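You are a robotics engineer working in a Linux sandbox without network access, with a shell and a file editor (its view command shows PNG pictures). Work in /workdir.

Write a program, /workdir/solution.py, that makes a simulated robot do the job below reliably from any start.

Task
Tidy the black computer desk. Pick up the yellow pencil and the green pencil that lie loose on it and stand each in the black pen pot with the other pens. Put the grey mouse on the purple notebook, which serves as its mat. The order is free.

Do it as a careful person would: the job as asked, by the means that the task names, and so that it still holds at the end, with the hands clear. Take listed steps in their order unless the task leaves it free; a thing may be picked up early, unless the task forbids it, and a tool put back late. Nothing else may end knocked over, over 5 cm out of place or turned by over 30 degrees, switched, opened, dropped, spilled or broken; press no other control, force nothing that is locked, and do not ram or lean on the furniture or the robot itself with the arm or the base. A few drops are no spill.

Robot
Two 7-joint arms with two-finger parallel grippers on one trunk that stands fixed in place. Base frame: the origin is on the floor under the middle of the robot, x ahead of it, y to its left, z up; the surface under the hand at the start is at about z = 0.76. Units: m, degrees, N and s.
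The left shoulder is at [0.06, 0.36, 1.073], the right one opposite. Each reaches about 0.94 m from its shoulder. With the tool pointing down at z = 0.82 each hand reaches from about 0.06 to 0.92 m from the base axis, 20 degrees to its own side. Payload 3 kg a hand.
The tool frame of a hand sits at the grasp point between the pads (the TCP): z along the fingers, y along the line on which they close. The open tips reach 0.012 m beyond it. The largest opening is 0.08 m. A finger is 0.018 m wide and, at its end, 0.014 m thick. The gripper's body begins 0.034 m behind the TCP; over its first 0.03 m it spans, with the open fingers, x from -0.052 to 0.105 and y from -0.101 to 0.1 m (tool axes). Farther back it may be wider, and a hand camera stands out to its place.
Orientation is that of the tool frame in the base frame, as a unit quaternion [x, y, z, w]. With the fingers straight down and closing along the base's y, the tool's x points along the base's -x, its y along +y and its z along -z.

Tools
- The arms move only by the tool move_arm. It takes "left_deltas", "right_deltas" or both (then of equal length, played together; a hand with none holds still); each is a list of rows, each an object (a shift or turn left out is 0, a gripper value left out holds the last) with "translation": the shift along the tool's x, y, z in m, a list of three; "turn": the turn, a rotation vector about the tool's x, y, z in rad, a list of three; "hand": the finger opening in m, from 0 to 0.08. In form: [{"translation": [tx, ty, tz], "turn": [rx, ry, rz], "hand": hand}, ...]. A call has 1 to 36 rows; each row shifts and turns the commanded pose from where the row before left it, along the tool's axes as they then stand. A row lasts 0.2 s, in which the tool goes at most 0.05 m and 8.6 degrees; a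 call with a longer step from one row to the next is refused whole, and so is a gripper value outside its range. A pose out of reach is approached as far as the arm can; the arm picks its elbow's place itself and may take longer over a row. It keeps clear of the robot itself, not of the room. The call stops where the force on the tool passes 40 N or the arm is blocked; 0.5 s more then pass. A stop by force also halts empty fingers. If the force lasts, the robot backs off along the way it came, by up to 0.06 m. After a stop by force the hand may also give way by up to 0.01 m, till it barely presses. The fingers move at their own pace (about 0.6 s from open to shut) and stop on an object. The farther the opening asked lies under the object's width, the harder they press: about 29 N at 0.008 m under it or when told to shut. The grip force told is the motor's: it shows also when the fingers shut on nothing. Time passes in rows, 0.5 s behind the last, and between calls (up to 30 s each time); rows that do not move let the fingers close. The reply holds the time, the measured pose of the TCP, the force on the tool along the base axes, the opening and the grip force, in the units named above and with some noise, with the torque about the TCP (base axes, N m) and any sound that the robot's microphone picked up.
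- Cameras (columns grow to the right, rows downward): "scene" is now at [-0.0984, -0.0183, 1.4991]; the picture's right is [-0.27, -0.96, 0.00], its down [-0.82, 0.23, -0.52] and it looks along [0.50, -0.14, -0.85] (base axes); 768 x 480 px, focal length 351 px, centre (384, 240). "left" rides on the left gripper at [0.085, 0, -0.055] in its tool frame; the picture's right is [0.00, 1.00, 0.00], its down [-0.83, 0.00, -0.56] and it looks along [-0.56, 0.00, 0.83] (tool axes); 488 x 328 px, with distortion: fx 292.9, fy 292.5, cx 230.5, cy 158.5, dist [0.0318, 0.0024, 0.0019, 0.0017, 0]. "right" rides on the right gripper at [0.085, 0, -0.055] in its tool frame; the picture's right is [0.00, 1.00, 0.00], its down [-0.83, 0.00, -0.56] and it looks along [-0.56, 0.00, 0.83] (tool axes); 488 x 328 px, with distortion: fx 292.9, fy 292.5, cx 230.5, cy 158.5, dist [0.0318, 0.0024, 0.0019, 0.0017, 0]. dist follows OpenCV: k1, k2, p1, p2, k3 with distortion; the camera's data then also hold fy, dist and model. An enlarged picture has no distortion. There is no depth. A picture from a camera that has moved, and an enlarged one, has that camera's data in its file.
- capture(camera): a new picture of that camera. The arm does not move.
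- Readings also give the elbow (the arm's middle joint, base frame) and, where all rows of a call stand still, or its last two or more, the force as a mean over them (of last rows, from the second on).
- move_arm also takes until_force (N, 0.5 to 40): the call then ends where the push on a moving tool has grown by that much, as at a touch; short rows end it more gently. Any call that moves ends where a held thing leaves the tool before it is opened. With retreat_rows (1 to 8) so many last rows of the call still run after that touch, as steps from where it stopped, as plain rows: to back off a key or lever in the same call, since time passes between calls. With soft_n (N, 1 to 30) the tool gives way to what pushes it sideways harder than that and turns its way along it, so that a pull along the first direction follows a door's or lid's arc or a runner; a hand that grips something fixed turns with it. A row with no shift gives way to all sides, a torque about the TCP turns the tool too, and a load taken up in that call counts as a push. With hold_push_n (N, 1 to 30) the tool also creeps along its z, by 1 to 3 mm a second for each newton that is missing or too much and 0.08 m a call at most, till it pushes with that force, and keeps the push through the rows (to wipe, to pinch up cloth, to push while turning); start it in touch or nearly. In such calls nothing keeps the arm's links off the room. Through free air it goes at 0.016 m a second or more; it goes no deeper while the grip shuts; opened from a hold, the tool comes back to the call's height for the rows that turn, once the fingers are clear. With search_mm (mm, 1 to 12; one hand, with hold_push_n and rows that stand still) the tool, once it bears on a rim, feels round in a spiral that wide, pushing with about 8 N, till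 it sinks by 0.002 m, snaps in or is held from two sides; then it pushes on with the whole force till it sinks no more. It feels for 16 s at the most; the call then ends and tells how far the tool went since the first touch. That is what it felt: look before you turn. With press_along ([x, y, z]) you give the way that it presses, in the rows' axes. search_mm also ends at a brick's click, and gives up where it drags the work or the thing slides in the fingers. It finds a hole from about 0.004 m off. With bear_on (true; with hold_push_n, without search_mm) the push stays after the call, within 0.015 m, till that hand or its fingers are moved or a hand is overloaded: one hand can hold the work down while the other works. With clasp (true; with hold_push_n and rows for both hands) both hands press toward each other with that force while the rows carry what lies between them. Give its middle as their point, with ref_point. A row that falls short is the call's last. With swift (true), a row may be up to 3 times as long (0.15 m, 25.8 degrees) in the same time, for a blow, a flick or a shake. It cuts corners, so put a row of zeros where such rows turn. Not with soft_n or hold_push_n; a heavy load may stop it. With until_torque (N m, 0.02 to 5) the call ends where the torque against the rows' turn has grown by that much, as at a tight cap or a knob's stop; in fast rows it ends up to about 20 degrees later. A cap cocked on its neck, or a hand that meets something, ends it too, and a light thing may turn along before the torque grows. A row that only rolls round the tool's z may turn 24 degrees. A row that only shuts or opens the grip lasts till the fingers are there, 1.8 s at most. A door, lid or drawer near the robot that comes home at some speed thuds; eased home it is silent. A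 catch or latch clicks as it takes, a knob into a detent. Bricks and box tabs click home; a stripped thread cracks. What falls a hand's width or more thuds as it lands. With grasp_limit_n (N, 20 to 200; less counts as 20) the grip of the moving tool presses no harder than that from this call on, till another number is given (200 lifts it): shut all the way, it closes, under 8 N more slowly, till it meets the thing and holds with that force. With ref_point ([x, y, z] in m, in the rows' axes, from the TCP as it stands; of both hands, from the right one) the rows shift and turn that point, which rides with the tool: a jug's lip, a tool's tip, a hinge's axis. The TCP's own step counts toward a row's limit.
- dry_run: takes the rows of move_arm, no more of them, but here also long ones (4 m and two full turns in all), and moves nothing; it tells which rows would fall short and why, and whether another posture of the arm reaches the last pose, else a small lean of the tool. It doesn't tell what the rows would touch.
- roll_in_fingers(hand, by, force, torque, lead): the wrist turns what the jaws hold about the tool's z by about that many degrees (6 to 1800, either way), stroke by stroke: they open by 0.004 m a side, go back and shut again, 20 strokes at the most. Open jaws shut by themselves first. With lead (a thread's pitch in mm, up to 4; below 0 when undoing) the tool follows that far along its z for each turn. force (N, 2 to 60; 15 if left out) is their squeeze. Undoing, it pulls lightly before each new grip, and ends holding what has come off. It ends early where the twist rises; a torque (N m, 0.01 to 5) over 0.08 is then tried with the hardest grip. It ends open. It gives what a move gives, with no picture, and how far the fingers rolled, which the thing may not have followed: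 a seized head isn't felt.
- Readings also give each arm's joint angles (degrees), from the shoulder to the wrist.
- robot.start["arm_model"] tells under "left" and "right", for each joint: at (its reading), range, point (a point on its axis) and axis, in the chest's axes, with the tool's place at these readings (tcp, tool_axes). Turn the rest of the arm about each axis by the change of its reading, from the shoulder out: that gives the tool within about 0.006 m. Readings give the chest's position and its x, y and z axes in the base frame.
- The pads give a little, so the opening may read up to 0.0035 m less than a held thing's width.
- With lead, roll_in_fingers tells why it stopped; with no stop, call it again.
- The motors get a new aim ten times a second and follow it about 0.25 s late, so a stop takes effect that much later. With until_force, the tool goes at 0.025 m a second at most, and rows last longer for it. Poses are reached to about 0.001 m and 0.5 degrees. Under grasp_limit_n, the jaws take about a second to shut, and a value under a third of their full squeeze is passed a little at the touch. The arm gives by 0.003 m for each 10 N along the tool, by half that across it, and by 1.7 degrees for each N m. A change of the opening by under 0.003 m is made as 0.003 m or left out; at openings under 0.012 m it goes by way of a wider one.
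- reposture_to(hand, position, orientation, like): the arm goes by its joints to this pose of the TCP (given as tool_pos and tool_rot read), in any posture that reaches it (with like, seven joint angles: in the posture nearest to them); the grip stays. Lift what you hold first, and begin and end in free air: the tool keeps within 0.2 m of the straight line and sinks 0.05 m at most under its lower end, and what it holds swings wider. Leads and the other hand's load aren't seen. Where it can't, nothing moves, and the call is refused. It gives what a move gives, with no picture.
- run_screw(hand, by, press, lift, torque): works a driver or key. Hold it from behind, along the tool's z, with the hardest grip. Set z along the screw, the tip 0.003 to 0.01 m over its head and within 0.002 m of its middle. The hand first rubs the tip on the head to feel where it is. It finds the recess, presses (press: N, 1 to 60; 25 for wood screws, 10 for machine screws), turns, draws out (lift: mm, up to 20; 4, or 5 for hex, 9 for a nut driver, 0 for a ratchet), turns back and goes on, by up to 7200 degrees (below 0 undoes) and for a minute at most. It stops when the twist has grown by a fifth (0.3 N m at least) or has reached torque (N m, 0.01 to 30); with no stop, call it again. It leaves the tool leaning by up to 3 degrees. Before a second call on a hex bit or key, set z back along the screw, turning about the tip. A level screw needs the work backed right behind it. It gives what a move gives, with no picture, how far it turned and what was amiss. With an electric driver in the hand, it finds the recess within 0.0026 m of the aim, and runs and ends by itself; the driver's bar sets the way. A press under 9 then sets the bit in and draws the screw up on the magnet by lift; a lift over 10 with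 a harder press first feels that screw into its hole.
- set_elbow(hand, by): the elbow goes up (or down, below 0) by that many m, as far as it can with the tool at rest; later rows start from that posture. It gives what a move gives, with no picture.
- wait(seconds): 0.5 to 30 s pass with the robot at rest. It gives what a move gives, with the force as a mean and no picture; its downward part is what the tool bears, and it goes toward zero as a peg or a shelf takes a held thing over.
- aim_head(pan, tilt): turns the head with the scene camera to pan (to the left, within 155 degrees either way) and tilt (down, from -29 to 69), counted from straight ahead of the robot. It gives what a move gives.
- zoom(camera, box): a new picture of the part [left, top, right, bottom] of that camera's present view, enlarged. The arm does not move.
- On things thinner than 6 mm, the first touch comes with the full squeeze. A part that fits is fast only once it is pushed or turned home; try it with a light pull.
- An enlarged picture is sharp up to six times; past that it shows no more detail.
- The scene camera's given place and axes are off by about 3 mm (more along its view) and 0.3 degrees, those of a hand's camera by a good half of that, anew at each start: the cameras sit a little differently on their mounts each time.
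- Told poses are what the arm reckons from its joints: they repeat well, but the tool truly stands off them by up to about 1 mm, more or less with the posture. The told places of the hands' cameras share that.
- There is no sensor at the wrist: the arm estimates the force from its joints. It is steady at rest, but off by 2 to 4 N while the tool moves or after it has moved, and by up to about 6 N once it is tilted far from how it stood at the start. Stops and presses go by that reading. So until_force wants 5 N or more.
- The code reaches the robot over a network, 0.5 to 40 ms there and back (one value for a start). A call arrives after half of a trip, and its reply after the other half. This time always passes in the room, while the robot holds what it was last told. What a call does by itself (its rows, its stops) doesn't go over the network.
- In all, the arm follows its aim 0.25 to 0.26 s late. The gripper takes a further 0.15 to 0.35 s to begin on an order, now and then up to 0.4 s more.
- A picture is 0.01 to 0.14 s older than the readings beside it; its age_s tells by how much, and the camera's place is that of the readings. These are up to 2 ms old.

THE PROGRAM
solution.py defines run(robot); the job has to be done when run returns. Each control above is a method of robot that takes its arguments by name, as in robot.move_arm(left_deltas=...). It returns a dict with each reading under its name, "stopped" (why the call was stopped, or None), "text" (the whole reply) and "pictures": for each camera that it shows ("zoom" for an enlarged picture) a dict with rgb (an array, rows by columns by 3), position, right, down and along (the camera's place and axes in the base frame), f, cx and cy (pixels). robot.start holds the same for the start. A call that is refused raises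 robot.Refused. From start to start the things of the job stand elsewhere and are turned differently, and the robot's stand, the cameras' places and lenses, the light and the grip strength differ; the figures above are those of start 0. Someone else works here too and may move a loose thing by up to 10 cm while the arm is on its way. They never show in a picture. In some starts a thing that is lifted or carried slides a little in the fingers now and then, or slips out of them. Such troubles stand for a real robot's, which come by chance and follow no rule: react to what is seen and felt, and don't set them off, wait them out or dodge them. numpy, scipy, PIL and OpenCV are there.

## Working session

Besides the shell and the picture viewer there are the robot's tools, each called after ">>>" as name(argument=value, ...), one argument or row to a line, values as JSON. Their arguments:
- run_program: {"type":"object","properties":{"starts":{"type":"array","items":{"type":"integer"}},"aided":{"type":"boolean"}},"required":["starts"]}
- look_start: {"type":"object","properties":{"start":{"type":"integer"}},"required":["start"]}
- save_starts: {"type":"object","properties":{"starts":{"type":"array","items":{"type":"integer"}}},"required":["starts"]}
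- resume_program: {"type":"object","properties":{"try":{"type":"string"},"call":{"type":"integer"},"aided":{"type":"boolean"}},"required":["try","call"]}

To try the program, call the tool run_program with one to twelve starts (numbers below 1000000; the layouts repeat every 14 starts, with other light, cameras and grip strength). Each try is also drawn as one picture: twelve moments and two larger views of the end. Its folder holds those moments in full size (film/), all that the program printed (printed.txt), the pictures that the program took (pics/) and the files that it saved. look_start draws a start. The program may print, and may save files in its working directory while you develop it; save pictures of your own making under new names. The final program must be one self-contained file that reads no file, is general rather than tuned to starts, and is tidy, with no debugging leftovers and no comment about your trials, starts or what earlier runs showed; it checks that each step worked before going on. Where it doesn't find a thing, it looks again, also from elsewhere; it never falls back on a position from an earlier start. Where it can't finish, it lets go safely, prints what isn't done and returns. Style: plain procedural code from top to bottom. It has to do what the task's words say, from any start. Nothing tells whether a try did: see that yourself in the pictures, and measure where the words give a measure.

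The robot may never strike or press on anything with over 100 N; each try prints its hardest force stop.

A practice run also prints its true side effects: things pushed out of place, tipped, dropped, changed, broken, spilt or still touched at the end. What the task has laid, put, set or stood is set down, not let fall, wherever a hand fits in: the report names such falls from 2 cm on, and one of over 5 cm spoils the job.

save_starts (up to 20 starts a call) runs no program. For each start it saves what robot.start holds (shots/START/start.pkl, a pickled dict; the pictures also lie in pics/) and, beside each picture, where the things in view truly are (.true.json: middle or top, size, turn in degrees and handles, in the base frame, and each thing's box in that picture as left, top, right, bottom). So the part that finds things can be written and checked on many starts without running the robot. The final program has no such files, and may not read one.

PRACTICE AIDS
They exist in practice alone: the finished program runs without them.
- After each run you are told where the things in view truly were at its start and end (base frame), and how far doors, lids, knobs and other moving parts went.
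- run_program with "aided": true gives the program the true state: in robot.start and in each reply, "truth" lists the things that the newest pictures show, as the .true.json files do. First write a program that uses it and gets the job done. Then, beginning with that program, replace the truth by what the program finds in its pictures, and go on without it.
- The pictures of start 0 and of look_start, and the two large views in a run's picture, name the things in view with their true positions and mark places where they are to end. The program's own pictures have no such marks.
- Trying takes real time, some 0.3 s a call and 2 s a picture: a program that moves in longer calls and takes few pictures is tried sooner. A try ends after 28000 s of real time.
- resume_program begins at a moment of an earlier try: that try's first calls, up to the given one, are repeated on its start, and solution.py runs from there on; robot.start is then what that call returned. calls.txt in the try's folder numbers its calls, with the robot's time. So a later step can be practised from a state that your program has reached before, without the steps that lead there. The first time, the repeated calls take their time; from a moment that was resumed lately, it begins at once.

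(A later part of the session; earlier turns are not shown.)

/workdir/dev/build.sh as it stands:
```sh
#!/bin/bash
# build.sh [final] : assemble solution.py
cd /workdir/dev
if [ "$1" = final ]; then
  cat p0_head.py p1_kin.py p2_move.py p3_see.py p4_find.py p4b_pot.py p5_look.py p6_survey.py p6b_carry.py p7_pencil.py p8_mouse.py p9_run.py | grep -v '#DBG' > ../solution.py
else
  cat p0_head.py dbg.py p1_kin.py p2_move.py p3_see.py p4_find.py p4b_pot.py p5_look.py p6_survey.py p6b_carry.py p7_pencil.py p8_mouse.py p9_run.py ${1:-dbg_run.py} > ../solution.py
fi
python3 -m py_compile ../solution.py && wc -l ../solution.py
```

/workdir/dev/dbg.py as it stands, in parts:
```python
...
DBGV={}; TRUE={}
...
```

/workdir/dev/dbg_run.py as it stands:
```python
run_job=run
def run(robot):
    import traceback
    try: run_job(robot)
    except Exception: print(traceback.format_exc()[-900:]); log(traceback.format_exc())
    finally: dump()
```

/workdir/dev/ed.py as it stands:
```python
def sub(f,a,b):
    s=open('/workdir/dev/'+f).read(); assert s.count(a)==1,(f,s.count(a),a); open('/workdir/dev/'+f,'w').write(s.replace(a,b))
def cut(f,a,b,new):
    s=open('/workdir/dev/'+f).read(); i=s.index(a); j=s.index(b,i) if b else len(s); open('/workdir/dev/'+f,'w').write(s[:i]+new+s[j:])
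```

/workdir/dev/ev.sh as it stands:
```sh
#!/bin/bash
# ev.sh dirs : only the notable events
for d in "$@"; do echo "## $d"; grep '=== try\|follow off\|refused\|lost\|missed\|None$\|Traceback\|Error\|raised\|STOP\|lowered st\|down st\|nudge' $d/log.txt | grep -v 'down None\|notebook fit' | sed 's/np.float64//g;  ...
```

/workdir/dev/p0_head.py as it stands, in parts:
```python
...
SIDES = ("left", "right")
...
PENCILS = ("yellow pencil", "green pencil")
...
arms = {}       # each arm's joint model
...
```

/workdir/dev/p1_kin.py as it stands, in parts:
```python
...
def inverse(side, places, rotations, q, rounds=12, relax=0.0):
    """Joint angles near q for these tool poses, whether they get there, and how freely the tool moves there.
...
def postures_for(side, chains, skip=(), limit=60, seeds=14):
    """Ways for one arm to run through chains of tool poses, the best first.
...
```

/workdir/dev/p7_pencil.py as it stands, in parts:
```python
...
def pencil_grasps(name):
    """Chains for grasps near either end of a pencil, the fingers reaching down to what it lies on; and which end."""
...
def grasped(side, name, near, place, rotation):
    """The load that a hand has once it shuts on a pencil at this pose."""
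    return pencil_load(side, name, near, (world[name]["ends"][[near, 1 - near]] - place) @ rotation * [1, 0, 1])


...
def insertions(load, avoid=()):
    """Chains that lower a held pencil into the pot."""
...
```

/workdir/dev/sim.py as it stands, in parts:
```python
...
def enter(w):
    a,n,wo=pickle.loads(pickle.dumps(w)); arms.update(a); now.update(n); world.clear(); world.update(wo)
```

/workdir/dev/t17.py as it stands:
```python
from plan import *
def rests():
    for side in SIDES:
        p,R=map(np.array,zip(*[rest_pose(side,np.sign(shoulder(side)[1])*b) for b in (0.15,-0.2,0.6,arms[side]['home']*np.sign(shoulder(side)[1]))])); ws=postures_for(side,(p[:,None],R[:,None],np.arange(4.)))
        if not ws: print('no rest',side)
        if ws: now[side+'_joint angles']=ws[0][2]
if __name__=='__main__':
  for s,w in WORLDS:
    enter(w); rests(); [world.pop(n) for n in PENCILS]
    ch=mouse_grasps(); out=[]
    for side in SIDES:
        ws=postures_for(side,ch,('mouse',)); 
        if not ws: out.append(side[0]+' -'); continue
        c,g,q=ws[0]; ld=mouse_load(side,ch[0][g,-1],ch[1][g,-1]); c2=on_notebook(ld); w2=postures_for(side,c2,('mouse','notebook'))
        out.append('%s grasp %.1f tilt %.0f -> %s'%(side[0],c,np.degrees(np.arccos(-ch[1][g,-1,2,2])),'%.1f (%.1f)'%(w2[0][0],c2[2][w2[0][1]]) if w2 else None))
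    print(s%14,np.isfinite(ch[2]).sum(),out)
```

>>> run_program(
  starts=[28,29,30,31,32,33,34,35,36,37,38,40],
  aided=true,
)

```text
start 28: the program ran to its end; ended at 100 s after 78 calls; force stops 0; side effects: pot of pens pencil2 is still touched; picture: runs/024_start28/film.png
truly, at the start (base frame, m): pencil middle [0.339, 0.008, 0.764], turned 87.0 degrees; pen pot middle [0.559, -0.318, 0.809], turned 8.0 degrees; pencil middle [0.575, 0.171, 0.764], turned -78.0 degrees; computer mouse middle [0.406, -0.498, 0.779], turned -103.0 degrees; notebook middle [0.747, 0.091, 0.766], turned -97.0 degrees; pen middle [0.542, -0.296, 0.835], turned -48.0 degrees; pen middle [0.557, -0.298, 0.83], turned -41.0 degrees; marker pen middle [0.545, -0.313, 0.832], turned -114.0 degrees; pen middle [0.549, -0.327, 0.824], turned -22.0 degrees; keyboard middle [0.43, -0.056, 0.773], turned -90.0 degrees
truly, at the end (base frame, m): pencil middle [0.586, -0.254, 1.031], turned -100.0 degrees; pen pot middle [0.559, -0.318, 0.809], turned 8.0 degrees; pencil middle [0.575, 0.171, 0.764], turned -78.0 degrees; computer mouse middle [0.406, -0.498, 0.779], turned -103.0 degrees; notebook middle [0.747, 0.091, 0.766], turned -97.0 degrees; pen middle [0.542, -0.296, 0.835], turned -48.0 degrees; pen middle [0.557, -0.298, 0.83], turned -41.0 degrees; marker pen middle [0.545, -0.313, 0.832], turned -114.0 degrees; pen middle [0.549, -0.327, 0.824], turned -22.0 degrees; keyboard middle [0.43, -0.056, 0.773], turned -90.0 degrees
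Traceback (most recent call last):
  File "solution.py", line 1890, in run
    try: run_job(robot)
         ~~~~~~~^^^^^^^
  File "solution.py", line 1877, in run
    tidy_pencil(robot, name)
    ~~~~~~~~~~~^^^^^^^^^^^^^
  File "solution.py", line 1727, in tidy_pencil
    if not stand_pencil(robot, load) and holds(side, load):
           ~~~~~~~~~~~~^^^^^^^^^^^^^
  File "solution.py", line 1681, in stand_pencil
    log("insert", {k: round(float(v[way]), 4) for k, v in DBGV.items()}, "lean", np.degrees(np.arccos(up[2])).round(1), "cost", chains[2][way].round(2), chains[2].min().round(2))  #DBG
                                  ~^^^^^
IndexError: tuple index out of range

start 29: the program ran to its end; ended at 70 s after 52 calls; force stops 0; side effects: pot of pens pencil2 is still touched; picture: runs/024_start29/film.png
truly, at the start (base frame, m): pencil middle [0.325, -0.084, 0.764], turned -90.0 degrees; pen pot middle [0.56, -0.094, 0.809], turned 180.0 degrees; pencil middle [0.365, 0.263, 0.764], turned 177.0 degrees; computer mouse middle [0.555, -0.41, 0.779], turned 115.0 degrees; notebook middle [0.699, 0.194, 0.766], turned -68.0 degrees; pen middle [0.573, -0.119, 0.835], turned 116.0 degrees; pen middle [0.532, -0.093, 0.835], turned 2.0 degrees; marker pen middle [0.577, -0.096, 0.831], turned -73.0 degrees; pen middle [0.545, -0.07, 0.835], turned -60.0 degrees; keyboard middle [0.43, -0.034, 0.773], turned -90.0 degrees
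truly, at the end (base frame, m): pencil middle [0.542, -0.124, 1.039], turned 66.0 degrees; pen pot middle [0.56, -0.094, 0.809], turned 180.0 degrees; pencil middle [0.365, 0.263, 0.764], turned 177.0 degrees; computer mouse middle [0.555, -0.41, 0.779], turned 115.0 degrees; notebook middle [0.699, 0.194, 0.766], turned -68.0 degrees; pen middle [0.573, -0.119, 0.835], turned 116.0 degrees; pen middle [0.532, -0.093, 0.835], turned 2.0 degrees; pen middle [0.545, -0.07, 0.835], turned -60.0 degrees; marker pen middle [0.577, -0.096, 0.831], turned -73.0 degrees; keyboard middle [0.43, -0.034, 0.773], turned -90.0 degrees
Traceback (most recent call last):
  File "solution.py", line 1890, in run
    try: run_job(robot)
         ~~~~~~~^^^^^^^
  File "solution.py", line 1877, in run
    tidy_pencil(robot, name)
    ~~~~~~~~~~~^^^^^^^^^^^^^
  File "solution.py", line 1727, in tidy_pencil
    if not stand_pencil(robot, load) and holds(side, load):
           ~~~~~~~~~~~~^^^^^^^^^^^^^
  File "solution.py", line 1681, in stand_pencil
    log("insert", {k: round(float(v[way]), 4) for k, v in DBGV.items()}, "lean", np.degrees(np.arccos(up[2])).round(1), "cost", chains[2][way].round(2), chains[2].min().round(2))  #DBG
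                                  ~^^^^^
IndexError: tuple index out of range

start 30: the program ran to its end; ended at 86 s after 68 calls; force stops 0; side effects: pot of pens pencil2 is still touched; picture: runs/024_start30/film.png
truly, at the start (base frame, m): pencil middle [0.275, -0.127, 0.764], turned -90.0 degrees; pen pot middle [0.529, -0.043, 0.809], turned -17.0 degrees; pencil middle [0.35, 0.273, 0.764], turned 67.0 degrees; computer mouse middle [0.367, -0.388, 0.779], turned -12.0 degrees; notebook middle [0.618, 0.228, 0.766], turned -130.0 degrees; pen middle [0.537, -0.071, 0.835], turned 103.0 degrees; pen middle [0.556, -0.052, 0.835], turned 165.0 degrees; marker pen middle [0.514, -0.036, 0.831], turned 90.0 degrees; pen middle [0.523, -0.016, 0.835], turned -81.0 degrees; keyboard middle [0.38, -0.077, 0.773], turned -90.0 degrees
truly, at the end (base frame, m): pencil middle [0.562, -0.01, 1.038], turned 45.0 degrees; pen pot middle [0.529, -0.043, 0.809], turned -17.0 degrees; pencil middle [0.35, 0.273, 0.764], turned 67.0 degrees; computer mouse middle [0.367, -0.388, 0.779], turned -12.0 degrees; notebook middle [0.618, 0.228, 0.766], turned -130.0 degrees; pen middle [0.523, -0.016, 0.835], turned -81.0 degrees; pen middle [0.556, -0.052, 0.835], turned 165.0 degrees; pen middle [0.537, -0.071, 0.835], turned 103.0 degrees; marker pen middle [0.514, -0.036, 0.831], turned 90.0 degrees; keyboard middle [0.38, -0.077, 0.773], turned -90.0 degrees
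Traceback (most recent call last):
  File "solution.py", line 1890, in run
    try: run_job(robot)
         ~~~~~~~^^^^^^^
  File "solution.py", line 1877, in run
    tidy_pencil(robot, name)
    ~~~~~~~~~~~^^^^^^^^^^^^^
  File "solution.py", line 1727, in tidy_pencil
    if not stand_pencil(robot, load) and holds(side, load):
           ~~~~~~~~~~~~^^^^^^^^^^^^^
  File "solution.py", line 1681, in stand_pencil
    log("insert", {k: round(float(v[way]), 4) for k, v in DBGV.items()}, "lean", np.degrees(np.arccos(up[2])).round(1), "cost", chains[2][way].round(2), chains[2].min().round(2))  #DBG
                                  ~^^^^^
IndexError: tuple index out of range

start 31: the program ran to its end; ended at 68 s after 51 calls; force stops 0; side effects: pot of pens pencil2 is still touched; picture: runs/024_start31/film.png
truly, at the start (base frame, m): pencil middle [0.372, 0.056, 0.764], turned 83.0 degrees; pen pot middle [0.61, -0.074, 0.809], turned 76.0 degrees; pencil middle [0.544, 0.39, 0.764], turned 5.0 degrees; computer mouse middle [0.458, -0.315, 0.779], turned -164.0 degrees; notebook middle [0.783, 0.289, 0.766], turned -124.0 degrees; marker pen middle [0.627, -0.079, 0.83], turned -155.0 degrees; pen middle [0.61, -0.083, 0.823], turned 150.0 degrees; pen middle [0.601, -0.076, 0.823], turned 61.0 degrees; pen middle [0.608, -0.063, 0.823], turned -16.0 degrees; keyboard middle [0.48, 0.073, 0.773], turned -90.0 degrees
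truly, at the end (base frame, m): pencil middle [0.559, -0.08, 1.039], turned 21.0 degrees; pen pot middle [0.61, -0.074, 0.809], turned 76.0 degrees; pencil middle [0.544, 0.39, 0.764], turned 5.0 degrees; computer mouse middle [0.458, -0.315, 0.779], turned -164.0 degrees; notebook middle [0.783, 0.289, 0.766], turned -124.0 degrees; pen middle [0.601, -0.076, 0.823], turned 61.0 degrees; pen middle [0.608, -0.063, 0.823], turned -16.0 degrees; pen middle [0.61, -0.083, 0.823], turned 150.0 degrees; marker pen middle [0.627, -0.079, 0.83], turned -155.0 degrees; keyboard middle [0.48, 0.073, 0.773], turned -90.0 degrees
Traceback (most recent call last):
  File "solution.py", line 1890, in run
    try: run_job(robot)
         ~~~~~~~^^^^^^^
  File "solution.py", line 1877, in run
    tidy_pencil(robot, name)
    ~~~~~~~~~~~^^^^^^^^^^^^^
  File "solution.py", line 1727, in tidy_pencil
    if not stand_pencil(robot, load) and holds(side, load):
           ~~~~~~~~~~~~^^^^^^^^^^^^^
  File "solution.py", line 1681, in stand_pencil
    log("insert", {k: round(float(v[way]), 4) for k, v in DBGV.items()}, "lean", np.degrees(np.arccos(up[2])).round(1), "cost", chains[2][way].round(2), chains[2].min().round(2))  #DBG
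                                  ~^^^^^
IndexError: tuple index out of range

start 32: the program ran to its end; ended at 162 s after 123 calls; force stops 0; side effects: pot of pens pencil2 is still touched; picture: runs/024_start32/film.png
truly, at the start (base frame, m): pencil middle [0.275, -0.073, 0.764], turned -99.0 degrees; pen pot middle [0.506, -0.109, 0.809], turned 101.0 degrees; pencil middle [0.432, 0.353, 0.764], turned 70.0 degrees; computer mouse middle [0.447, -0.31, 0.779], turned -116.0 degrees; notebook middle [0.59, 0.142, 0.766], turned -16.0 degrees; pen middle [0.484, -0.127, 0.835], turned 37.0 degrees; marker pen middle [0.507, -0.126, 0.831], turned -153.0 degrees; pen middle [0.527, -0.09, 0.835], turned -139.0 degrees; pen middle [0.502, -0.081, 0.835], turned -77.0 degrees; keyboard middle [0.38, -0.004, 0.773], turned -90.0 degrees
truly, at the end (base frame, m): pencil middle [0.472, -0.102, 1.04], turned 172.0 degrees; pen pot middle [0.506, -0.109, 0.809], turned 101.0 degrees; pencil middle [0.432, 0.353, 0.764], turned 70.0 degrees; computer mouse middle [0.447, -0.31, 0.779], turned -116.0 degrees; notebook middle [0.59, 0.142, 0.766], turned -16.0 degrees; pen middle [0.502, -0.081, 0.835], turned -77.0 degrees; pen middle [0.484, -0.127, 0.835], turned 37.0 degrees; pen middle [0.527, -0.09, 0.835], turned -139.0 degrees; marker pen middle [0.507, -0.126, 0.831], turned -153.0 degrees; keyboard middle [0.38, -0.004, 0.773], turned -90.0 degrees
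Traceback (most recent call last):
  File "solution.py", line 1890, in run
    try: run_job(robot)
         ~~~~~~~^^^^^^^
  File "solution.py", line 1877, in run
    tidy_pencil(robot, name)
    ~~~~~~~~~~~^^^^^^^^^^^^^
  File "solution.py", line 1727, in tidy_pencil
    if not stand_pencil(robot, load) and holds(side, load):
           ~~~~~~~~~~~~^^^^^^^^^^^^^
  File "solution.py", line 1681, in stand_pencil
    log("insert", {k: round(float(v[way]), 4) for k, v in DBGV.items()}, "lean", np.degrees(np.arccos(up[2])).round(1), "cost", chains[2][way].round(2), chains[2].min().round(2))  #DBG
                                  ~^^^^^
IndexError: tuple index out of range

start 33: the program ran to its end; ended at 88 s after 68 calls; force stops 0; side effects: pot of pens pencil2 is still touched; picture: runs/024_start33/film.png
truly, at the start (base frame, m): pencil middle [0.344, -0.479, 0.764], turned 55.0 degrees; pen pot middle [0.462, -0.684, 0.809], turned 135.0 degrees; pencil middle [0.68, -0.416, 0.764], turned -29.0 degrees; notebook middle [0.698, -0.689, 0.766], turned 34.0 degrees; pen middle [0.443, -0.663, 0.835], turned -43.0 degrees; pen middle [0.468, -0.656, 0.835], turned -105.0 degrees; keyboard middle [0.412, -0.549, 0.773], turned -135.0 degrees; pen middle [0.454, -0.711, 0.835], turned 71.0 degrees; marker pen middle [0.472, -0.697, 0.831], turned -118.0 degrees
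truly, at the end (base frame, m): pencil middle [0.42, -0.68, 1.039], turned 158.0 degrees; pen pot middle [0.462, -0.684, 0.809], turned 135.0 degrees; pencil middle [0.68, -0.416, 0.764], turned -29.0 degrees; computer mouse middle [0.173, -0.74, 0.779], turned 2.0 degrees; notebook middle [0.698, -0.689, 0.766], turned 34.0 degrees; pen middle [0.443, -0.663, 0.835], turned -43.0 degrees; pen middle [0.454, -0.711, 0.835], turned 71.0 degrees; pen middle [0.468, -0.656, 0.835], turned -105.0 degrees; marker pen middle [0.472, -0.697, 0.831], turned -118.0 degrees; keyboard middle [0.412, -0.549, 0.773], turned -135.0 degrees
Traceback (most recent call last):
  File "solution.py", line 1890, in run
    try: run_job(robot)
         ~~~~~~~^^^^^^^
  File "solution.py", line 1877, in run
    tidy_pencil(robot, name)
    ~~~~~~~~~~~^^^^^^^^^^^^^
  File "solution.py", line 1727, in tidy_pencil
    if not stand_pencil(robot, load) and holds(side, load):
           ~~~~~~~~~~~~^^^^^^^^^^^^^
  File "solution.py", line 1681, in stand_pencil
    log("insert", {k: round(float(v[way]), 4) for k, v in DBGV.items()}, "lean", np.degrees(np.arccos(up[2])).round(1), "cost", chains[2][way].round(2), chains[2].min().round(2))  #DBG
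                                  ~^^^^^
IndexError: tuple index out of range

start 34: the program ran to its end; ended at 82 s after 62 calls; force stops 0; side effects: pot of pens pencil2 is still touched; picture: runs/024_start34/film.png
truly, at the start (base frame, m): pencil middle [0.325, -0.132, 0.764], turned -90.0 degrees; pen pot middle [0.559, -0.228, 0.809], turned 76.0 degrees; pencil middle [0.509, 0.214, 0.764], turned -137.0 degrees; computer mouse middle [0.561, -0.432, 0.779], turned -150.0 degrees; notebook middle [0.756, 0.2, 0.766], turned -46.0 degrees; pen middle [0.532, -0.235, 0.835], turned 12.0 degrees; pen middle [0.586, -0.219, 0.835], turned -164.0 degrees; pen middle [0.567, -0.201, 0.835], turned -102.0 degrees; marker pen middle [0.553, -0.244, 0.831], turned -177.0 degrees; keyboard middle [0.43, -0.082, 0.773], turned -90.0 degrees
truly, at the end (base frame, m): pencil middle [0.527, -0.211, 1.04], turned -44.0 degrees; pen pot middle [0.559, -0.228, 0.809], turned 76.0 degrees; pencil middle [0.509, 0.214, 0.764], turned -137.0 degrees; computer mouse middle [0.561, -0.432, 0.779], turned -150.0 degrees; notebook middle [0.756, 0.2, 0.766], turned -46.0 degrees; pen middle [0.532, -0.235, 0.835], turned 12.0 degrees; pen middle [0.567, -0.201, 0.835], turned -102.0 degrees; pen middle [0.586, -0.219, 0.835], turned -164.0 degrees; marker pen middle [0.553, -0.244, 0.831], turned -177.0 degrees; keyboard middle [0.43, -0.082, 0.773], turned -90.0 degrees
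Traceback (most recent call last):
  File "solution.py", line 1890, in run
    try: run_job(robot)
         ~~~~~~~^^^^^^^
  File "solution.py", line 1877, in run
    tidy_pencil(robot, name)
    ~~~~~~~~~~~^^^^^^^^^^^^^
  File "solution.py", line 1727, in tidy_pencil
    if not stand_pencil(robot, load) and holds(side, load):
           ~~~~~~~~~~~~^^^^^^^^^^^^^
  File "solution.py", line 1681, in stand_pencil
    log("insert", {k: round(float(v[way]), 4) for k, v in DBGV.items()}, "lean", np.degrees(np.arccos(up[2])).round(1), "cost", chains[2][way].round(2), chains[2].min().round(2))  #DBG
                                  ~^^^^^
IndexError: tuple index out of range

start 35: the program ran to its end; ended at 83 s after 65 calls; force stops 0; side effects: pot of pens pencil2 is still touched; picture: runs/024_start35/film.png
truly, at the start (base frame, m): pencil middle [0.325, -0.178, 0.764], turned -90.0 degrees; pen pot middle [0.56, -0.188, 0.809], turned 180.0 degrees; pencil middle [0.329, 0.134, 0.764], turned -80.0 degrees; computer mouse middle [0.58, -0.488, 0.779], turned 180.0 degrees; notebook middle [0.65, 0.071, 0.766], turned -100.0 degrees; pen middle [0.544, -0.164, 0.835], turned -61.0 degrees; keyboard middle [0.43, -0.128, 0.773], turned -90.0 degrees; pen middle [0.532, -0.187, 0.835], turned 1.0 degrees; pen middle [0.573, -0.213, 0.835], turned 116.0 degrees; marker pen middle [0.576, -0.19, 0.831], turned -74.0 degrees
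truly, at the end (base frame, m): pencil middle [0.578, -0.145, 1.039], turned -71.0 degrees; pen pot middle [0.56, -0.188, 0.809], turned 180.0 degrees; pencil middle [0.329, 0.134, 0.764], turned -80.0 degrees; computer mouse middle [0.58, -0.488, 0.779], turned 180.0 degrees; notebook middle [0.65, 0.071, 0.766], turned -100.0 degrees; pen middle [0.544, -0.164, 0.835], turned -61.0 degrees; pen middle [0.532, -0.187, 0.835], turned 1.0 degrees; pen middle [0.573, -0.213, 0.835], turned 116.0 degrees; marker pen middle [0.576, -0.19, 0.831], turned -74.0 degrees; keyboard middle [0.43, -0.128, 0.773], turned -90.0 degrees
Traceback (most recent call last):
  File "solution.py", line 1890, in run
    try: run_job(robot)
         ~~~~~~~^^^^^^^
  File "solution.py", line 1877, in run
    tidy_pencil(robot, name)
    ~~~~~~~~~~~^^^^^^^^^^^^^
  File "solution.py", line 1727, in tidy_pencil
    if not stand_pencil(robot, load) and holds(side, load):
           ~~~~~~~~~~~~^^^^^^^^^^^^^
  File "solution.py", line 1681, in stand_pencil
    log("insert", {k: round(float(v[way]), 4) for k, v in DBGV.items()}, "lean", np.degrees(np.arccos(up[2])).round(1), "cost", chains[2][way].round(2), chains[2].min().round(2))  #DBG
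                                  ~^^^^^
IndexError: tuple index out of range

start 36: the program ran to its end; ended at 94 s after 75 calls; force stops 0; side effects: pot of pens pencil2 is still touched; picture: runs/024_start36/film.png
truly, at the start (base frame, m): pencil middle [0.32, -0.101, 0.764], turned -96.0 degrees; pen pot middle [0.56, -0.186, 0.809], turned -180.0 degrees; pencil middle [0.525, 0.209, 0.764], turned 77.0 degrees; computer mouse middle [0.409, -0.475, 0.779], turned 35.0 degrees; notebook middle [0.691, 0.176, 0.766], turned -164.0 degrees; pen middle [0.532, -0.185, 0.835], turned 1.0 degrees; pen middle [0.573, -0.211, 0.835], turned 116.0 degrees; pen middle [0.545, -0.162, 0.835], turned -61.0 degrees; marker pen middle [0.576, -0.188, 0.831], turned -74.0 degrees
truly, at the end (base frame, m): pencil middle [0.556, -0.218, 1.051], turned -89.0 degrees; pen pot middle [0.56, -0.186, 0.809], turned -180.0 degrees; pencil middle [0.525, 0.209, 0.764], turned 77.0 degrees; computer mouse middle [0.409, -0.475, 0.779], turned 35.0 degrees; notebook middle [0.691, 0.176, 0.766], turned -164.0 degrees; pen middle [0.573, -0.211, 0.835], turned 116.0 degrees; pen middle [0.532, -0.185, 0.835], turned 1.0 degrees; pen middle [0.545, -0.162, 0.835], turned -61.0 degrees; marker pen middle [0.576, -0.188, 0.831], turned -74.0 degrees; keyboard middle [0.43, -0.126, 0.773], turned -90.0 degrees
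Traceback (most recent call last):
  File "solution.py", line 1890, in run
    try: run_job(robot)
         ~~~~~~~^^^^^^^
  File "solution.py", line 1877, in run
    tidy_pencil(robot, name)
    ~~~~~~~~~~~^^^^^^^^^^^^^
  File "solution.py", line 1727, in tidy_pencil
    if not stand_pencil(robot, load) and holds(side, load):
           ~~~~~~~~~~~~^^^^^^^^^^^^^
  File "solution.py", line 1681, in stand_pencil
    log("insert", {k: round(float(v[way]), 4) for k, v in DBGV.items()}, "lean", np.degrees(np.arccos(up[2])).round(1), "cost", chains[2][way].round(2), chains[2].min().round(2))  #DBG
                                  ~^^^^^
IndexError: tuple index out of range

start 37: the program ran to its end; ended at 73 s after 57 calls; force stops 0; side effects: pot of pens pencil2 is still touched; picture: runs/024_start37/film.png
truly, at the start (base frame, m): pencil middle [0.361, -0.263, 0.764], turned 90.0 degrees; pen pot middle [0.61, -0.152, 0.809], turned -180.0 degrees; pencil middle [0.641, 0.272, 0.764], turned 163.0 degrees; computer mouse middle [0.61, -0.445, 0.779], turned 133.0 degrees; notebook middle [0.698, 0.042, 0.766], turned 106.0 degrees; pen middle [0.623, -0.177, 0.835], turned 116.0 degrees; pen middle [0.582, -0.151, 0.835], turned 1.0 degrees; pen middle [0.595, -0.128, 0.835], turned -61.0 degrees; marker pen middle [0.626, -0.154, 0.831], turned -74.0 degrees; keyboard middle [0.48, -0.092, 0.773], turned -90.0 degrees
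truly, at the end (base frame, m): pencil middle [0.613, -0.117, 1.04], turned -92.0 degrees; pen pot middle [0.61, -0.152, 0.809], turned -180.0 degrees; pencil middle [0.641, 0.272, 0.764], turned 163.0 degrees; computer mouse middle [0.61, -0.445, 0.779], turned 133.0 degrees; notebook middle [0.698, 0.042, 0.766], turned 106.0 degrees; pen middle [0.595, -0.128, 0.835], turned -61.0 degrees; pen middle [0.582, -0.151, 0.835], turned 1.0 degrees; pen middle [0.623, -0.177, 0.835], turned 116.0 degrees; marker pen middle [0.626, -0.154, 0.831], turned -74.0 degrees; keyboard middle [0.48, -0.092, 0.773], turned -90.0 degrees
Traceback (most recent call last):
  File "solution.py", line 1890, in run
    try: run_job(robot)
         ~~~~~~~^^^^^^^
  File "solution.py", line 1877, in run
    tidy_pencil(robot, name)
    ~~~~~~~~~~~^^^^^^^^^^^^^
  File "solution.py", line 1727, in tidy_pencil
    if not stand_pencil(robot, load) and holds(side, load):
           ~~~~~~~~~~~~^^^^^^^^^^^^^
  File "solution.py", line 1681, in stand_pencil
    log("insert", {k: round(float(v[way]), 4) for k, v in DBGV.items()}, "lean", np.degrees(np.arccos(up[2])).round(1), "cost", chains[2][way].round(2), chains[2].min().round(2))  #DBG
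                                  ~^^^^^
IndexError: tuple index out of range

start 38: the program ran to its end; ended at 75 s after 59 calls; force stops 0; side effects: pot of pens pencil2 is still touched; picture: runs/024_start38/film.png
truly, at the start (base frame, m): pencil middle [0.375, -0.2, 0.764], turned -90.0 degrees; pen pot middle [0.609, -0.28, 0.809], turned -16.0 degrees; pencil middle [0.538, 0.197, 0.764], turned 23.0 degrees; computer mouse middle [0.634, -0.479, 0.779], turned 116.0 degrees; notebook middle [0.812, 0.098, 0.766], turned 90.0 degrees; pen middle [0.617, -0.307, 0.835], turned 104.0 degrees; pen middle [0.603, -0.253, 0.835], turned -80.0 degrees; pen middle [0.636, -0.288, 0.835], turned 166.0 degrees; marker pen middle [0.594, -0.273, 0.831], turned 91.0 degrees; keyboard middle [0.48, -0.15, 0.773], turned -90.0 degrees
truly, at the end (base frame, m): pencil middle [0.589, -0.305, 1.04], turned 51.0 degrees; pen pot middle [0.609, -0.28, 0.809], turned -16.0 degrees; pencil middle [0.538, 0.197, 0.764], turned 23.0 degrees; computer mouse middle [0.634, -0.479, 0.779], turned 116.0 degrees; notebook middle [0.812, 0.098, 0.766], turned 90.0 degrees; pen middle [0.617, -0.307, 0.835], turned 104.0 degrees; pen middle [0.636, -0.288, 0.835], turned 166.0 degrees; pen middle [0.603, -0.253, 0.835], turned -80.0 degrees; marker pen middle [0.594, -0.273, 0.831], turned 91.0 degrees; keyboard middle [0.48, -0.15, 0.773], turned -90.0 degrees
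Traceback (most recent call last):
  File "solution.py", line 1890, in run
    try: run_job(robot)
         ~~~~~~~^^^^^^^
  File "solution.py", line 1877, in run
    tidy_pencil(robot, name)
    ~~~~~~~~~~~^^^^^^^^^^^^^
  File "solution.py", line 1727, in tidy_pencil
    if not stand_pencil(robot, load) and holds(side, load):
           ~~~~~~~~~~~~^^^^^^^^^^^^^
  File "solution.py", line 1681, in stand_pencil
    log("insert", {k: round(float(v[way]), 4) for k, v in DBGV.items()}, "lean", np.degrees(np.arccos(up[2])).round(1), "cost", chains[2][way].round(2), chains[2].min().round(2))  #DBG
                                  ~^^^^^
IndexError: tuple index out of range

start 40: the program ran to its end; ended at 73 s after 54 calls; force stops 0; side effects: pot of pens pencil2 is still touched; picture: runs/024_start40/film.png
truly, at the start (base frame, m): pencil middle [0.373, -0.062, 0.764], turned -82.0 degrees; pen pot middle [0.663, -0.102, 0.809], turned 160.0 degrees; pencil middle [0.47, 0.237, 0.764], turned 180.0 degrees; computer mouse middle [0.43, -0.532, 0.779], turned 170.0 degrees; notebook middle [0.75, 0.162, 0.766], turned 95.0 degrees; pen middle [0.657, -0.074, 0.835], turned -80.0 degrees; pen middle [0.637, -0.092, 0.835], turned -18.0 degrees; marker pen middle [0.678, -0.11, 0.831], turned -94.0 degrees; pen middle [0.667, -0.13, 0.835], turned 96.0 degrees; keyboard middle [0.48, -0.023, 0.773], turned -90.0 degrees
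truly, at the end (base frame, m): pencil middle [0.628, -0.108, 1.039], turned 158.0 degrees; pen pot middle [0.663, -0.102, 0.809], turned 160.0 degrees; pencil middle [0.47, 0.237, 0.764], turned 180.0 degrees; computer mouse middle [0.43, -0.532, 0.779], turned 170.0 degrees; notebook middle [0.75, 0.162, 0.766], turned 95.0 degrees; pen middle [0.637, -0.092, 0.835], turned -18.0 degrees; pen middle [0.657, -0.074, 0.835], turned -80.0 degrees; pen middle [0.667, -0.13, 0.835], turned 96.0 degrees; marker pen middle [0.678, -0.11, 0.831], turned -94.0 degrees; keyboard middle [0.48, -0.023, 0.773], turned -90.0 degrees
Traceback (most recent call last):
  File "solution.py", line 1890, in run
    try: run_job(robot)
         ~~~~~~~^^^^^^^
  File "solution.py", line 1877, in run
    tidy_pencil(robot, name)
    ~~~~~~~~~~~^^^^^^^^^^^^^
  File "solution.py", line 1727, in tidy_pencil
    if not stand_pencil(robot, load) and holds(side, load):
           ~~~~~~~~~~~~^^^^^^^^^^^^^
  File "solution.py", line 1681, in stand_pencil
    log("insert", {k: round(float(v[way]), 4) for k, v in DBGV.items()}, "lean", np.degrees(np.arccos(up[2])).round(1), "cost", chains[2][way].round(2), chains[2].min().round(2))  #DBG
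                                  ~^^^^^
IndexError: tuple index out of range
```

```bash
cd /workdir/dev; python3 - <<'EOF'
from ed import *
sub('p7_pencil.py','for k, v in DBGV.items()}','for k, v in DBGV.items() if len(k) > 1}')
sub('dbg_run.py','print(traceback.format_exc()[-900:])','print(traceback.format_exc()[-200:])')
EOF
cd ..; dev/build.sh; dev/ev.sh runs/024_* | grep -v '^$' | paste - - - | cut -c1-400; sed 's/np.float64//g' runs/024_start32/log.txt | grep -v ' pic \| ring \| path ' | sed -n '18,60p' | cut -c1-150
```

```text
1892 ../solution.py
## runs/024_start28	 [8] seen yellow None [8] seen green None	[8] === try yellow [53] seen yellow None x2 [100] Traceback (most recent call last): IndexError: tuple index out of range
## runs/024_start29	 [8] seen green None	[8] === try yellow [70] Traceback (most recent call last): IndexError: tuple index out of range
## runs/024_start30	 [8] seen green None	[8] === try yellow [47] seen yellow None [86] Traceback (most recent call last): IndexError: tuple index out of range
## runs/024_start31	 [9] seen green None	[9] === try yellow [68] Traceback (most recent call last): IndexError: tuple index out of range
## runs/024_start32	 [9] seen green None	[9] === try yellow x2 [162] Traceback (most recent call last): IndexError: tuple index out of range
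## runs/024_start33	 [8] seen keyboard None [8] seen mouse None x2 [8] seen yellow None [8] seen green None [8] seen mouse None [8] seen yellow None	[17] === try yellow [88] Traceback (most recent call last): IndexError: tuple index out of range
## runs/024_start34	 [8] seen green None	[8] === try yellow [82] Traceback (most recent call last): IndexError: tuple index out of range
## runs/024_start35	 [7] seen green None	[7] === try yellow [83] Traceback (most recent call last): IndexError: tuple index out of range
## runs/024_start36	 [7] seen green None	[7] === try yellow [38] seen yellow None [94] Traceback (most recent call last): IndexError: tuple index out of range
## runs/024_start37	 [7] seen green None	[7] === try yellow [73] Traceback (most recent call last): IndexError: tuple index out of range
## runs/024_start38	 [8] seen green None	[8] === try yellow [75] Traceback (most recent call last): IndexError: tuple index out of range
## runs/024_start40	 [10] seen green None	[10] === try yellow [73] Traceback (most recent call last): IndexError: tuple index out of range
[31] seen green pencil [ 0.475 -0.117  0.851] 0.0 err [200 -44  87] yaw -139 tilt 0
[31] seen pot [ 0.508 -0.11   0.76 ] 0 err [ 2 -1] yaw -101 tilt 0
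[31] mount right [ 1.3 -1.5  1.1]
[36] seen yellow pencil [ 0.276 -0.075  0.764] 0 err [ 1 -2  0] yaw -0 tilt 0
[36] lies 0.135 0.025
[44] seen yellow pencil [ 0.276 -0.075  0.764] 0 err [ 1 -2  0] yaw -0 tilt 0
[44] grasp 42 5.43 1.8
[48] touch 6 None [0.3 0.8 1.5] [1.8, 2.0, 0.1]
[49] shut 0.0054 36.5
[50] inhand yellow pencil true [45.5  0.7 17.9] model [47.1  0.  18.2] w 0.0054 tilt 20 z [0.778, 0.788]
[50] held [[1.0, 0.0, -1.0], [0.0, -1.0, 3.0]]
[74] touch 6 stopped in row 11 (right hand): the forc [0.7 0.5 3.4] [0.2, -0.2, 0.9]
[77] === try yellow pencil
[88] arms yellow pencil [((6.659788097526337), 'left'), ((9.321267936139973), 'right')]
[111] seen white [ 0.504 -0.12   0.831] 0.85 err [-3  6  0] yaw 58 tilt 90
[111] seen blue [ 0.499 -0.081  0.834] 0.69 err [-3  0 -1] yaw 177 tilt 97
[111] seen red [ 0.528 -0.091  0.834] 0.86 err [ 1 -1 -1] yaw -170 tilt 83
[111] seen black [ 0.484 -0.131  0.834] 0.78 err [ 0 -4 -1] yaw 135 tilt 91
[111] seen yellow pencil [ 0.472 -0.115  0.851] 0.0 err [ 123 -417   87] yaw 62 tilt 0
[111] seen green pencil [ 0.472 -0.115  0.851] 0.0 err [ 123 -417   87] yaw 62 tilt 0
[111] seen pot [ 0.505 -0.109  0.76 ] 0 err [-1  0] yaw -101 tilt 0
[111] mount left [0.7 0.4 0.5]
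[120] seen yellow pencil [0.349 0.304 0.764] 0 err [0 2 0] yaw -0 tilt 0
[120] lies 0.1325 0.0214
[126] seen yellow pencil [0.347 0.302 0.764] 0 err [-2  0  0] yaw -1 tilt 0
[126] grasp 90 2.4 1.0
[131] touch 6 stopped in row 14 (left hand): the force [-0.3 -0.7  1.4] [0.9, -0.5, 1.4]
[132] shut 0.0061 35.9
[134] inhand yellow pencil true [-25.7 -46.5  22.8] model [62.4  0.  34.3] w 0.0061 tilt 0 z [0.76, 0.768]
[134] held [[1.0, 0.0, 0.0], [0.0, -3.0, 1.0]]
[162] Traceback (most recent call last):
  File "solution.py", line 1890, in run
    try: run_job(robot)
         ~~~~~~~^^^^^^^
  File "solution.py", line 1877, in run
    tidy_pencil(robot, name)
    ~~~~~~~~~~~^^^^^^^^^^^^^
  File "solution.py", line 1727, in tidy_pencil
    if not stand_pencil(robot, load) and holds(side, load):
           ~~~~~~~~~~~~^^^^^^^^^^^^^
  File "solution.py", line 1681, in stand_pencil
    log("insert", {k: round(float(v[way]), 4) for k, v in DBGV.items()}, "lean", np.degrees(np.arccos(up[2])).round(1), "cost", chains[2][way].round(2
                                  ~^^^^^
```

>>> run_program(
  starts=[33],
  aided=true,
)

```text
start 33: the program ran to its end; ended at 286 s after 221 calls; force stops 0; side effects: none; picture: runs/025_start33/film.png
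truly, at the start (base frame, m): pencil middle [0.344, -0.479, 0.764], turned 55.0 degrees; pen pot middle [0.462, -0.684, 0.809], turned 135.0 degrees; pencil middle [0.68, -0.416, 0.764], turned -29.0 degrees; notebook middle [0.698, -0.689, 0.766], turned 34.0 degrees; pen middle [0.443, -0.663, 0.835], turned -43.0 degrees; pen middle [0.468, -0.656, 0.835], turned -105.0 degrees; keyboard middle [0.412, -0.549, 0.773], turned -135.0 degrees; pen middle [0.454, -0.711, 0.835], turned 71.0 degrees; marker pen middle [0.472, -0.697, 0.831], turned -118.0 degrees
truly, at the end (base frame, m): pencil middle [0.435, -0.699, 0.85], turned -140.0 degrees; pen pot middle [0.462, -0.684, 0.809], turned 135.0 degrees; pencil middle [0.479, -0.688, 0.836], turned 137.0 degrees; computer mouse middle [0.7, -0.688, 0.792], turned 154.0 degrees; notebook middle [0.698, -0.689, 0.766], turned 34.0 degrees
All done.
```

```bash
cd /workdir; for s in 28 30 36; do echo "# $s"; grep 'seen yellow\|lies\|grasp' runs/024_start$s/log.txt | grep -v ' 0.0 err \[ *-\?[0-9][0-9]' | cut -c1-90; done; grep 'arms\|path' runs/024_start32/log.txt | sed 's/np.float64//g' | head -12 | cut -c1-150; grep -h 'mouse there\|down' runs/025_start33/log.txt
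```

```text
# 28
[8] seen yellow pencil None
[8] seen yellow pencil [0.334 0.011 0.764] 0 err [-5  3  0] yaw 0 tilt 0
[49] seen yellow pencil [0.34  0.008 0.764] 0 err [1 0 0] yaw 0 tilt 0
[49] lies 0.135 0.0187
[53] seen yellow pencil None
[56] seen yellow pencil None
[58] seen yellow pencil [ 0.34  -0.042  0.764] 0 err [0 1 0] yaw 0 tilt 0
[61] seen yellow pencil [ 0.339 -0.041  0.764] 0 err [-1  2  0] yaw 0 tilt 0
[61] lies 0.1355 0.0199
[67] seen yellow pencil [ 0.34  -0.043  0.764] 0 err [0 0 0] yaw 0 tilt 0
[67] grasp 1 5.88 4.85
# 30
[8] seen yellow pencil [ 0.282 -0.132  0.764] 0 err [ 7 -5  0] yaw 0 tilt 0
[40] seen yellow pencil [ 0.275 -0.128  0.764] 0 err [ 0 -1  0] yaw -0 tilt 0
[40] lies 0.136 0.05
[47] seen yellow pencil None
[53] seen yellow pencil [ 0.288 -0.074  0.764] 0 err [ 0 -1  0] yaw -0 tilt 0
[53] lies 0.1365 0.0371
[57] seen yellow pencil [ 0.289 -0.073  0.764] 0 err [1 0 0] yaw 0 tilt 0
[57] grasp 80 1.56 0.49
# 36
[7] seen yellow pencil [ 0.315 -0.106  0.765] 0 err [-5 -5  1] yaw 0 tilt 0
[35] seen yellow pencil [ 0.32  -0.101  0.764] 0 err [0 0 0] yaw 0 tilt 0
[35] lies 0.1355 0.034
[38] seen yellow pencil None
[41] seen yellow pencil [ 0.335 -0.188  0.764] 0 err [0 2 0] yaw -0 tilt 0
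[43] seen yellow pencil [ 0.336 -0.189  0.764] 0 err [1 1 0] yaw -0 tilt 0
[45] seen yellow pencil [ 0.335 -0.189  0.764] 0 err [0 1 0] yaw -0 tilt 0
[45] lies 0.136 0.0179
[56] seen yellow pencil [ 0.337 -0.189  0.764] 0 err [2 1 0] yaw -0 tilt 0
[56] grasp 131 6.69 2.14
[4] path left [((0.2), 0, 1)]
[6] path right [((0.2), 0, 1)]
[9] arms yellow pencil [((5.169607574422177), 'left'), ((4.704509040682613), 'right')]
[9] path right [((3.2), 0, 6)]
[19] path right [((1.8), 0, 1)]
[22] path right [((2.1), 0, 3)]
[28] path right [((2.0), 0, 1)]
[34] path right [((1.3), 0, 1)]
[36] path right [((5.0), 0, 4)]
[50] path right [((11.2), 0, 16), ((11.0), 1, 13), ((11.6), 2, 14), ((12.3), 3, 17), ((12.2), 4, 15), ((12.4), 5, 17)]
[77] path right [((4.7), 0, 9)]
[88] arms yellow pencil [((6.659788097526337), 'left'), ((9.321267936139973), 'right')]
[240] mouse there 0.73
[243] down [ 0. -0.  0.]
```

```bash
cd /workdir; cat > dev/t27.py <<'EOF'
from t17 import *
for s,w in WORLDS:
    o=[]
    for cap in (164,168,176):
        enter(w); 
        for sd in SIDES: arms[sd]['range']=arms[sd]['range'].copy(); arms[sd]['range'][1,3]=cap
        rests(); name=PENCILS[0]; ch,near=pencil_grasps(name); r=[]
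        for side in SIDES:
            ws=postures_for(side,ch,(name,))
            if ws:
                c,g,q=ws[0]; q2=inverse(side,ch[0][g,-1:],ch[1][g,-1:],q[None])[0][0]; ld=grasped(side,name,near[g],ch[0][g,-1],ch[1][g,-1]); on=postures_for(side,insertions(ld),(name,))
                r.append('%s %.1f(%.1f g%d q4 %.0f/%.0f)+%s'%(side[0],c,ch[2][g],g,q[3],q2[3],'%.1f'%on[0][0] if on else '-'))
        o.append(' '.join(r))
    print(s%14,'%.1f'%ch[2].min(),' | '.join(o[::2]))
EOF
python3 dev/t27.py
```

```text
0 3.7 l 3.9(3.7 g3 q4 131/129)+8.0 r 7.2(5.0 g11 q4 138/142)+5.8 | l 3.9(3.7 g3 q4 131/129)+8.0 r 5.5(3.8 g1 q4 154/148)+6.0
1 0.4 l 1.7(1.4 g80 q4 114/112)+5.4 r 0.8(0.4 g0 q4 143/141)+2.3 | l 1.6(0.4 g0 q4 147/141)+5.1 r 0.6(0.4 g0 q4 143/142)+2.1
2 0.4 l 1.8(0.4 g0 q4 147/140)+3.7 r 1.6(0.4 g0 q4 155/153)+5.2 | l 1.5(0.4 g0 q4 147/140)+3.7 r 0.8(0.4 g0 q4 155/153)+4.7
3 0.0 l 0.2(0.0 g0 q4 135/133)+9.3 r 1.5(0.0 g0 q4 147/141)+9.5 | l 0.2(0.0 g0 q4 135/133)+9.4 r 1.2(0.0 g0 q4 147/141)+9.5
4 1.0 l 1.2(1.0 g80 q4 122/120)+4.5 r 5.4(4.7 g42 q4 150/148)+9.8 | l 1.3(1.0 g80 q4 122/121)+4.5 r 4.9(4.7 g42 q4 150/148)+9.8
5 1.0 l 7.2(5.3 g95 q4 51/37)+- r 6.3(5.3 g95 q4 154/150)+1.7 | l 7.2(5.3 g95 q4 50/37)+- r 2.1(1.0 g80 q4 165/162)+2.7
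6 0.4 l 1.5(0.4 g0 q4 141/135)+2.0 r 1.2(0.4 g0 q4 151/148)+3.3 | l 1.5(0.4 g0 q4 141/135)+2.0 r 0.6(0.4 g0 q4 151/149)+2.8
7 0.4 l 1.4(0.4 g0 q4 134/129)+4.1 r 1.8(0.4 g0 q4 157/155)+2.2 | l 1.4(0.4 g0 q4 134/129)+4.2 r 0.9(0.4 g0 q4 157/155)+2.0
8 0.8 l 1.3(1.0 g80 q4 112/110)+5.3 r 1.3(0.8 g0 q4 145/143)+1.9 | l 1.3(1.0 g80 q4 112/110)+5.1 r 1.1(0.8 g0 q4 146/144)+1.6
9 0.0 l 1.7(0.0 g0 q4 49/45)+3.8 r 4.2(2.0 g81 q4 156/152)+2.8 | l 1.7(0.0 g0 q4 49/45)+3.8 r 1.8(1.0 g80 q4 162/159)+2.8
10 0.4 l 1.4(0.4 g0 q4 124/120)+4.2 r 1.4(0.4 g0 q4 153/150)+3.8 | l 1.4(0.4 g0 q4 124/120)+4.2 r 0.7(0.4 g0 q4 153/151)+3.8
11 0.4 l 1.4(0.4 g0 q4 129/124)+4.2 r 3.2(1.0 g2 q4 156/152)+3.1 | l 1.4(0.4 g0 q4 129/125)+4.8 r 1.1(0.4 g0 q4 161/158)+3.1
12 3.0 l 3.9(3.6 g101 q4 114/112)+6.1 r 3.2(3.0 g0 q4 136/135)+2.9 | l 3.8(3.6 g101 q4 114/112)+6.1 r 3.2(3.0 g0 q4 136/135)+2.8
```

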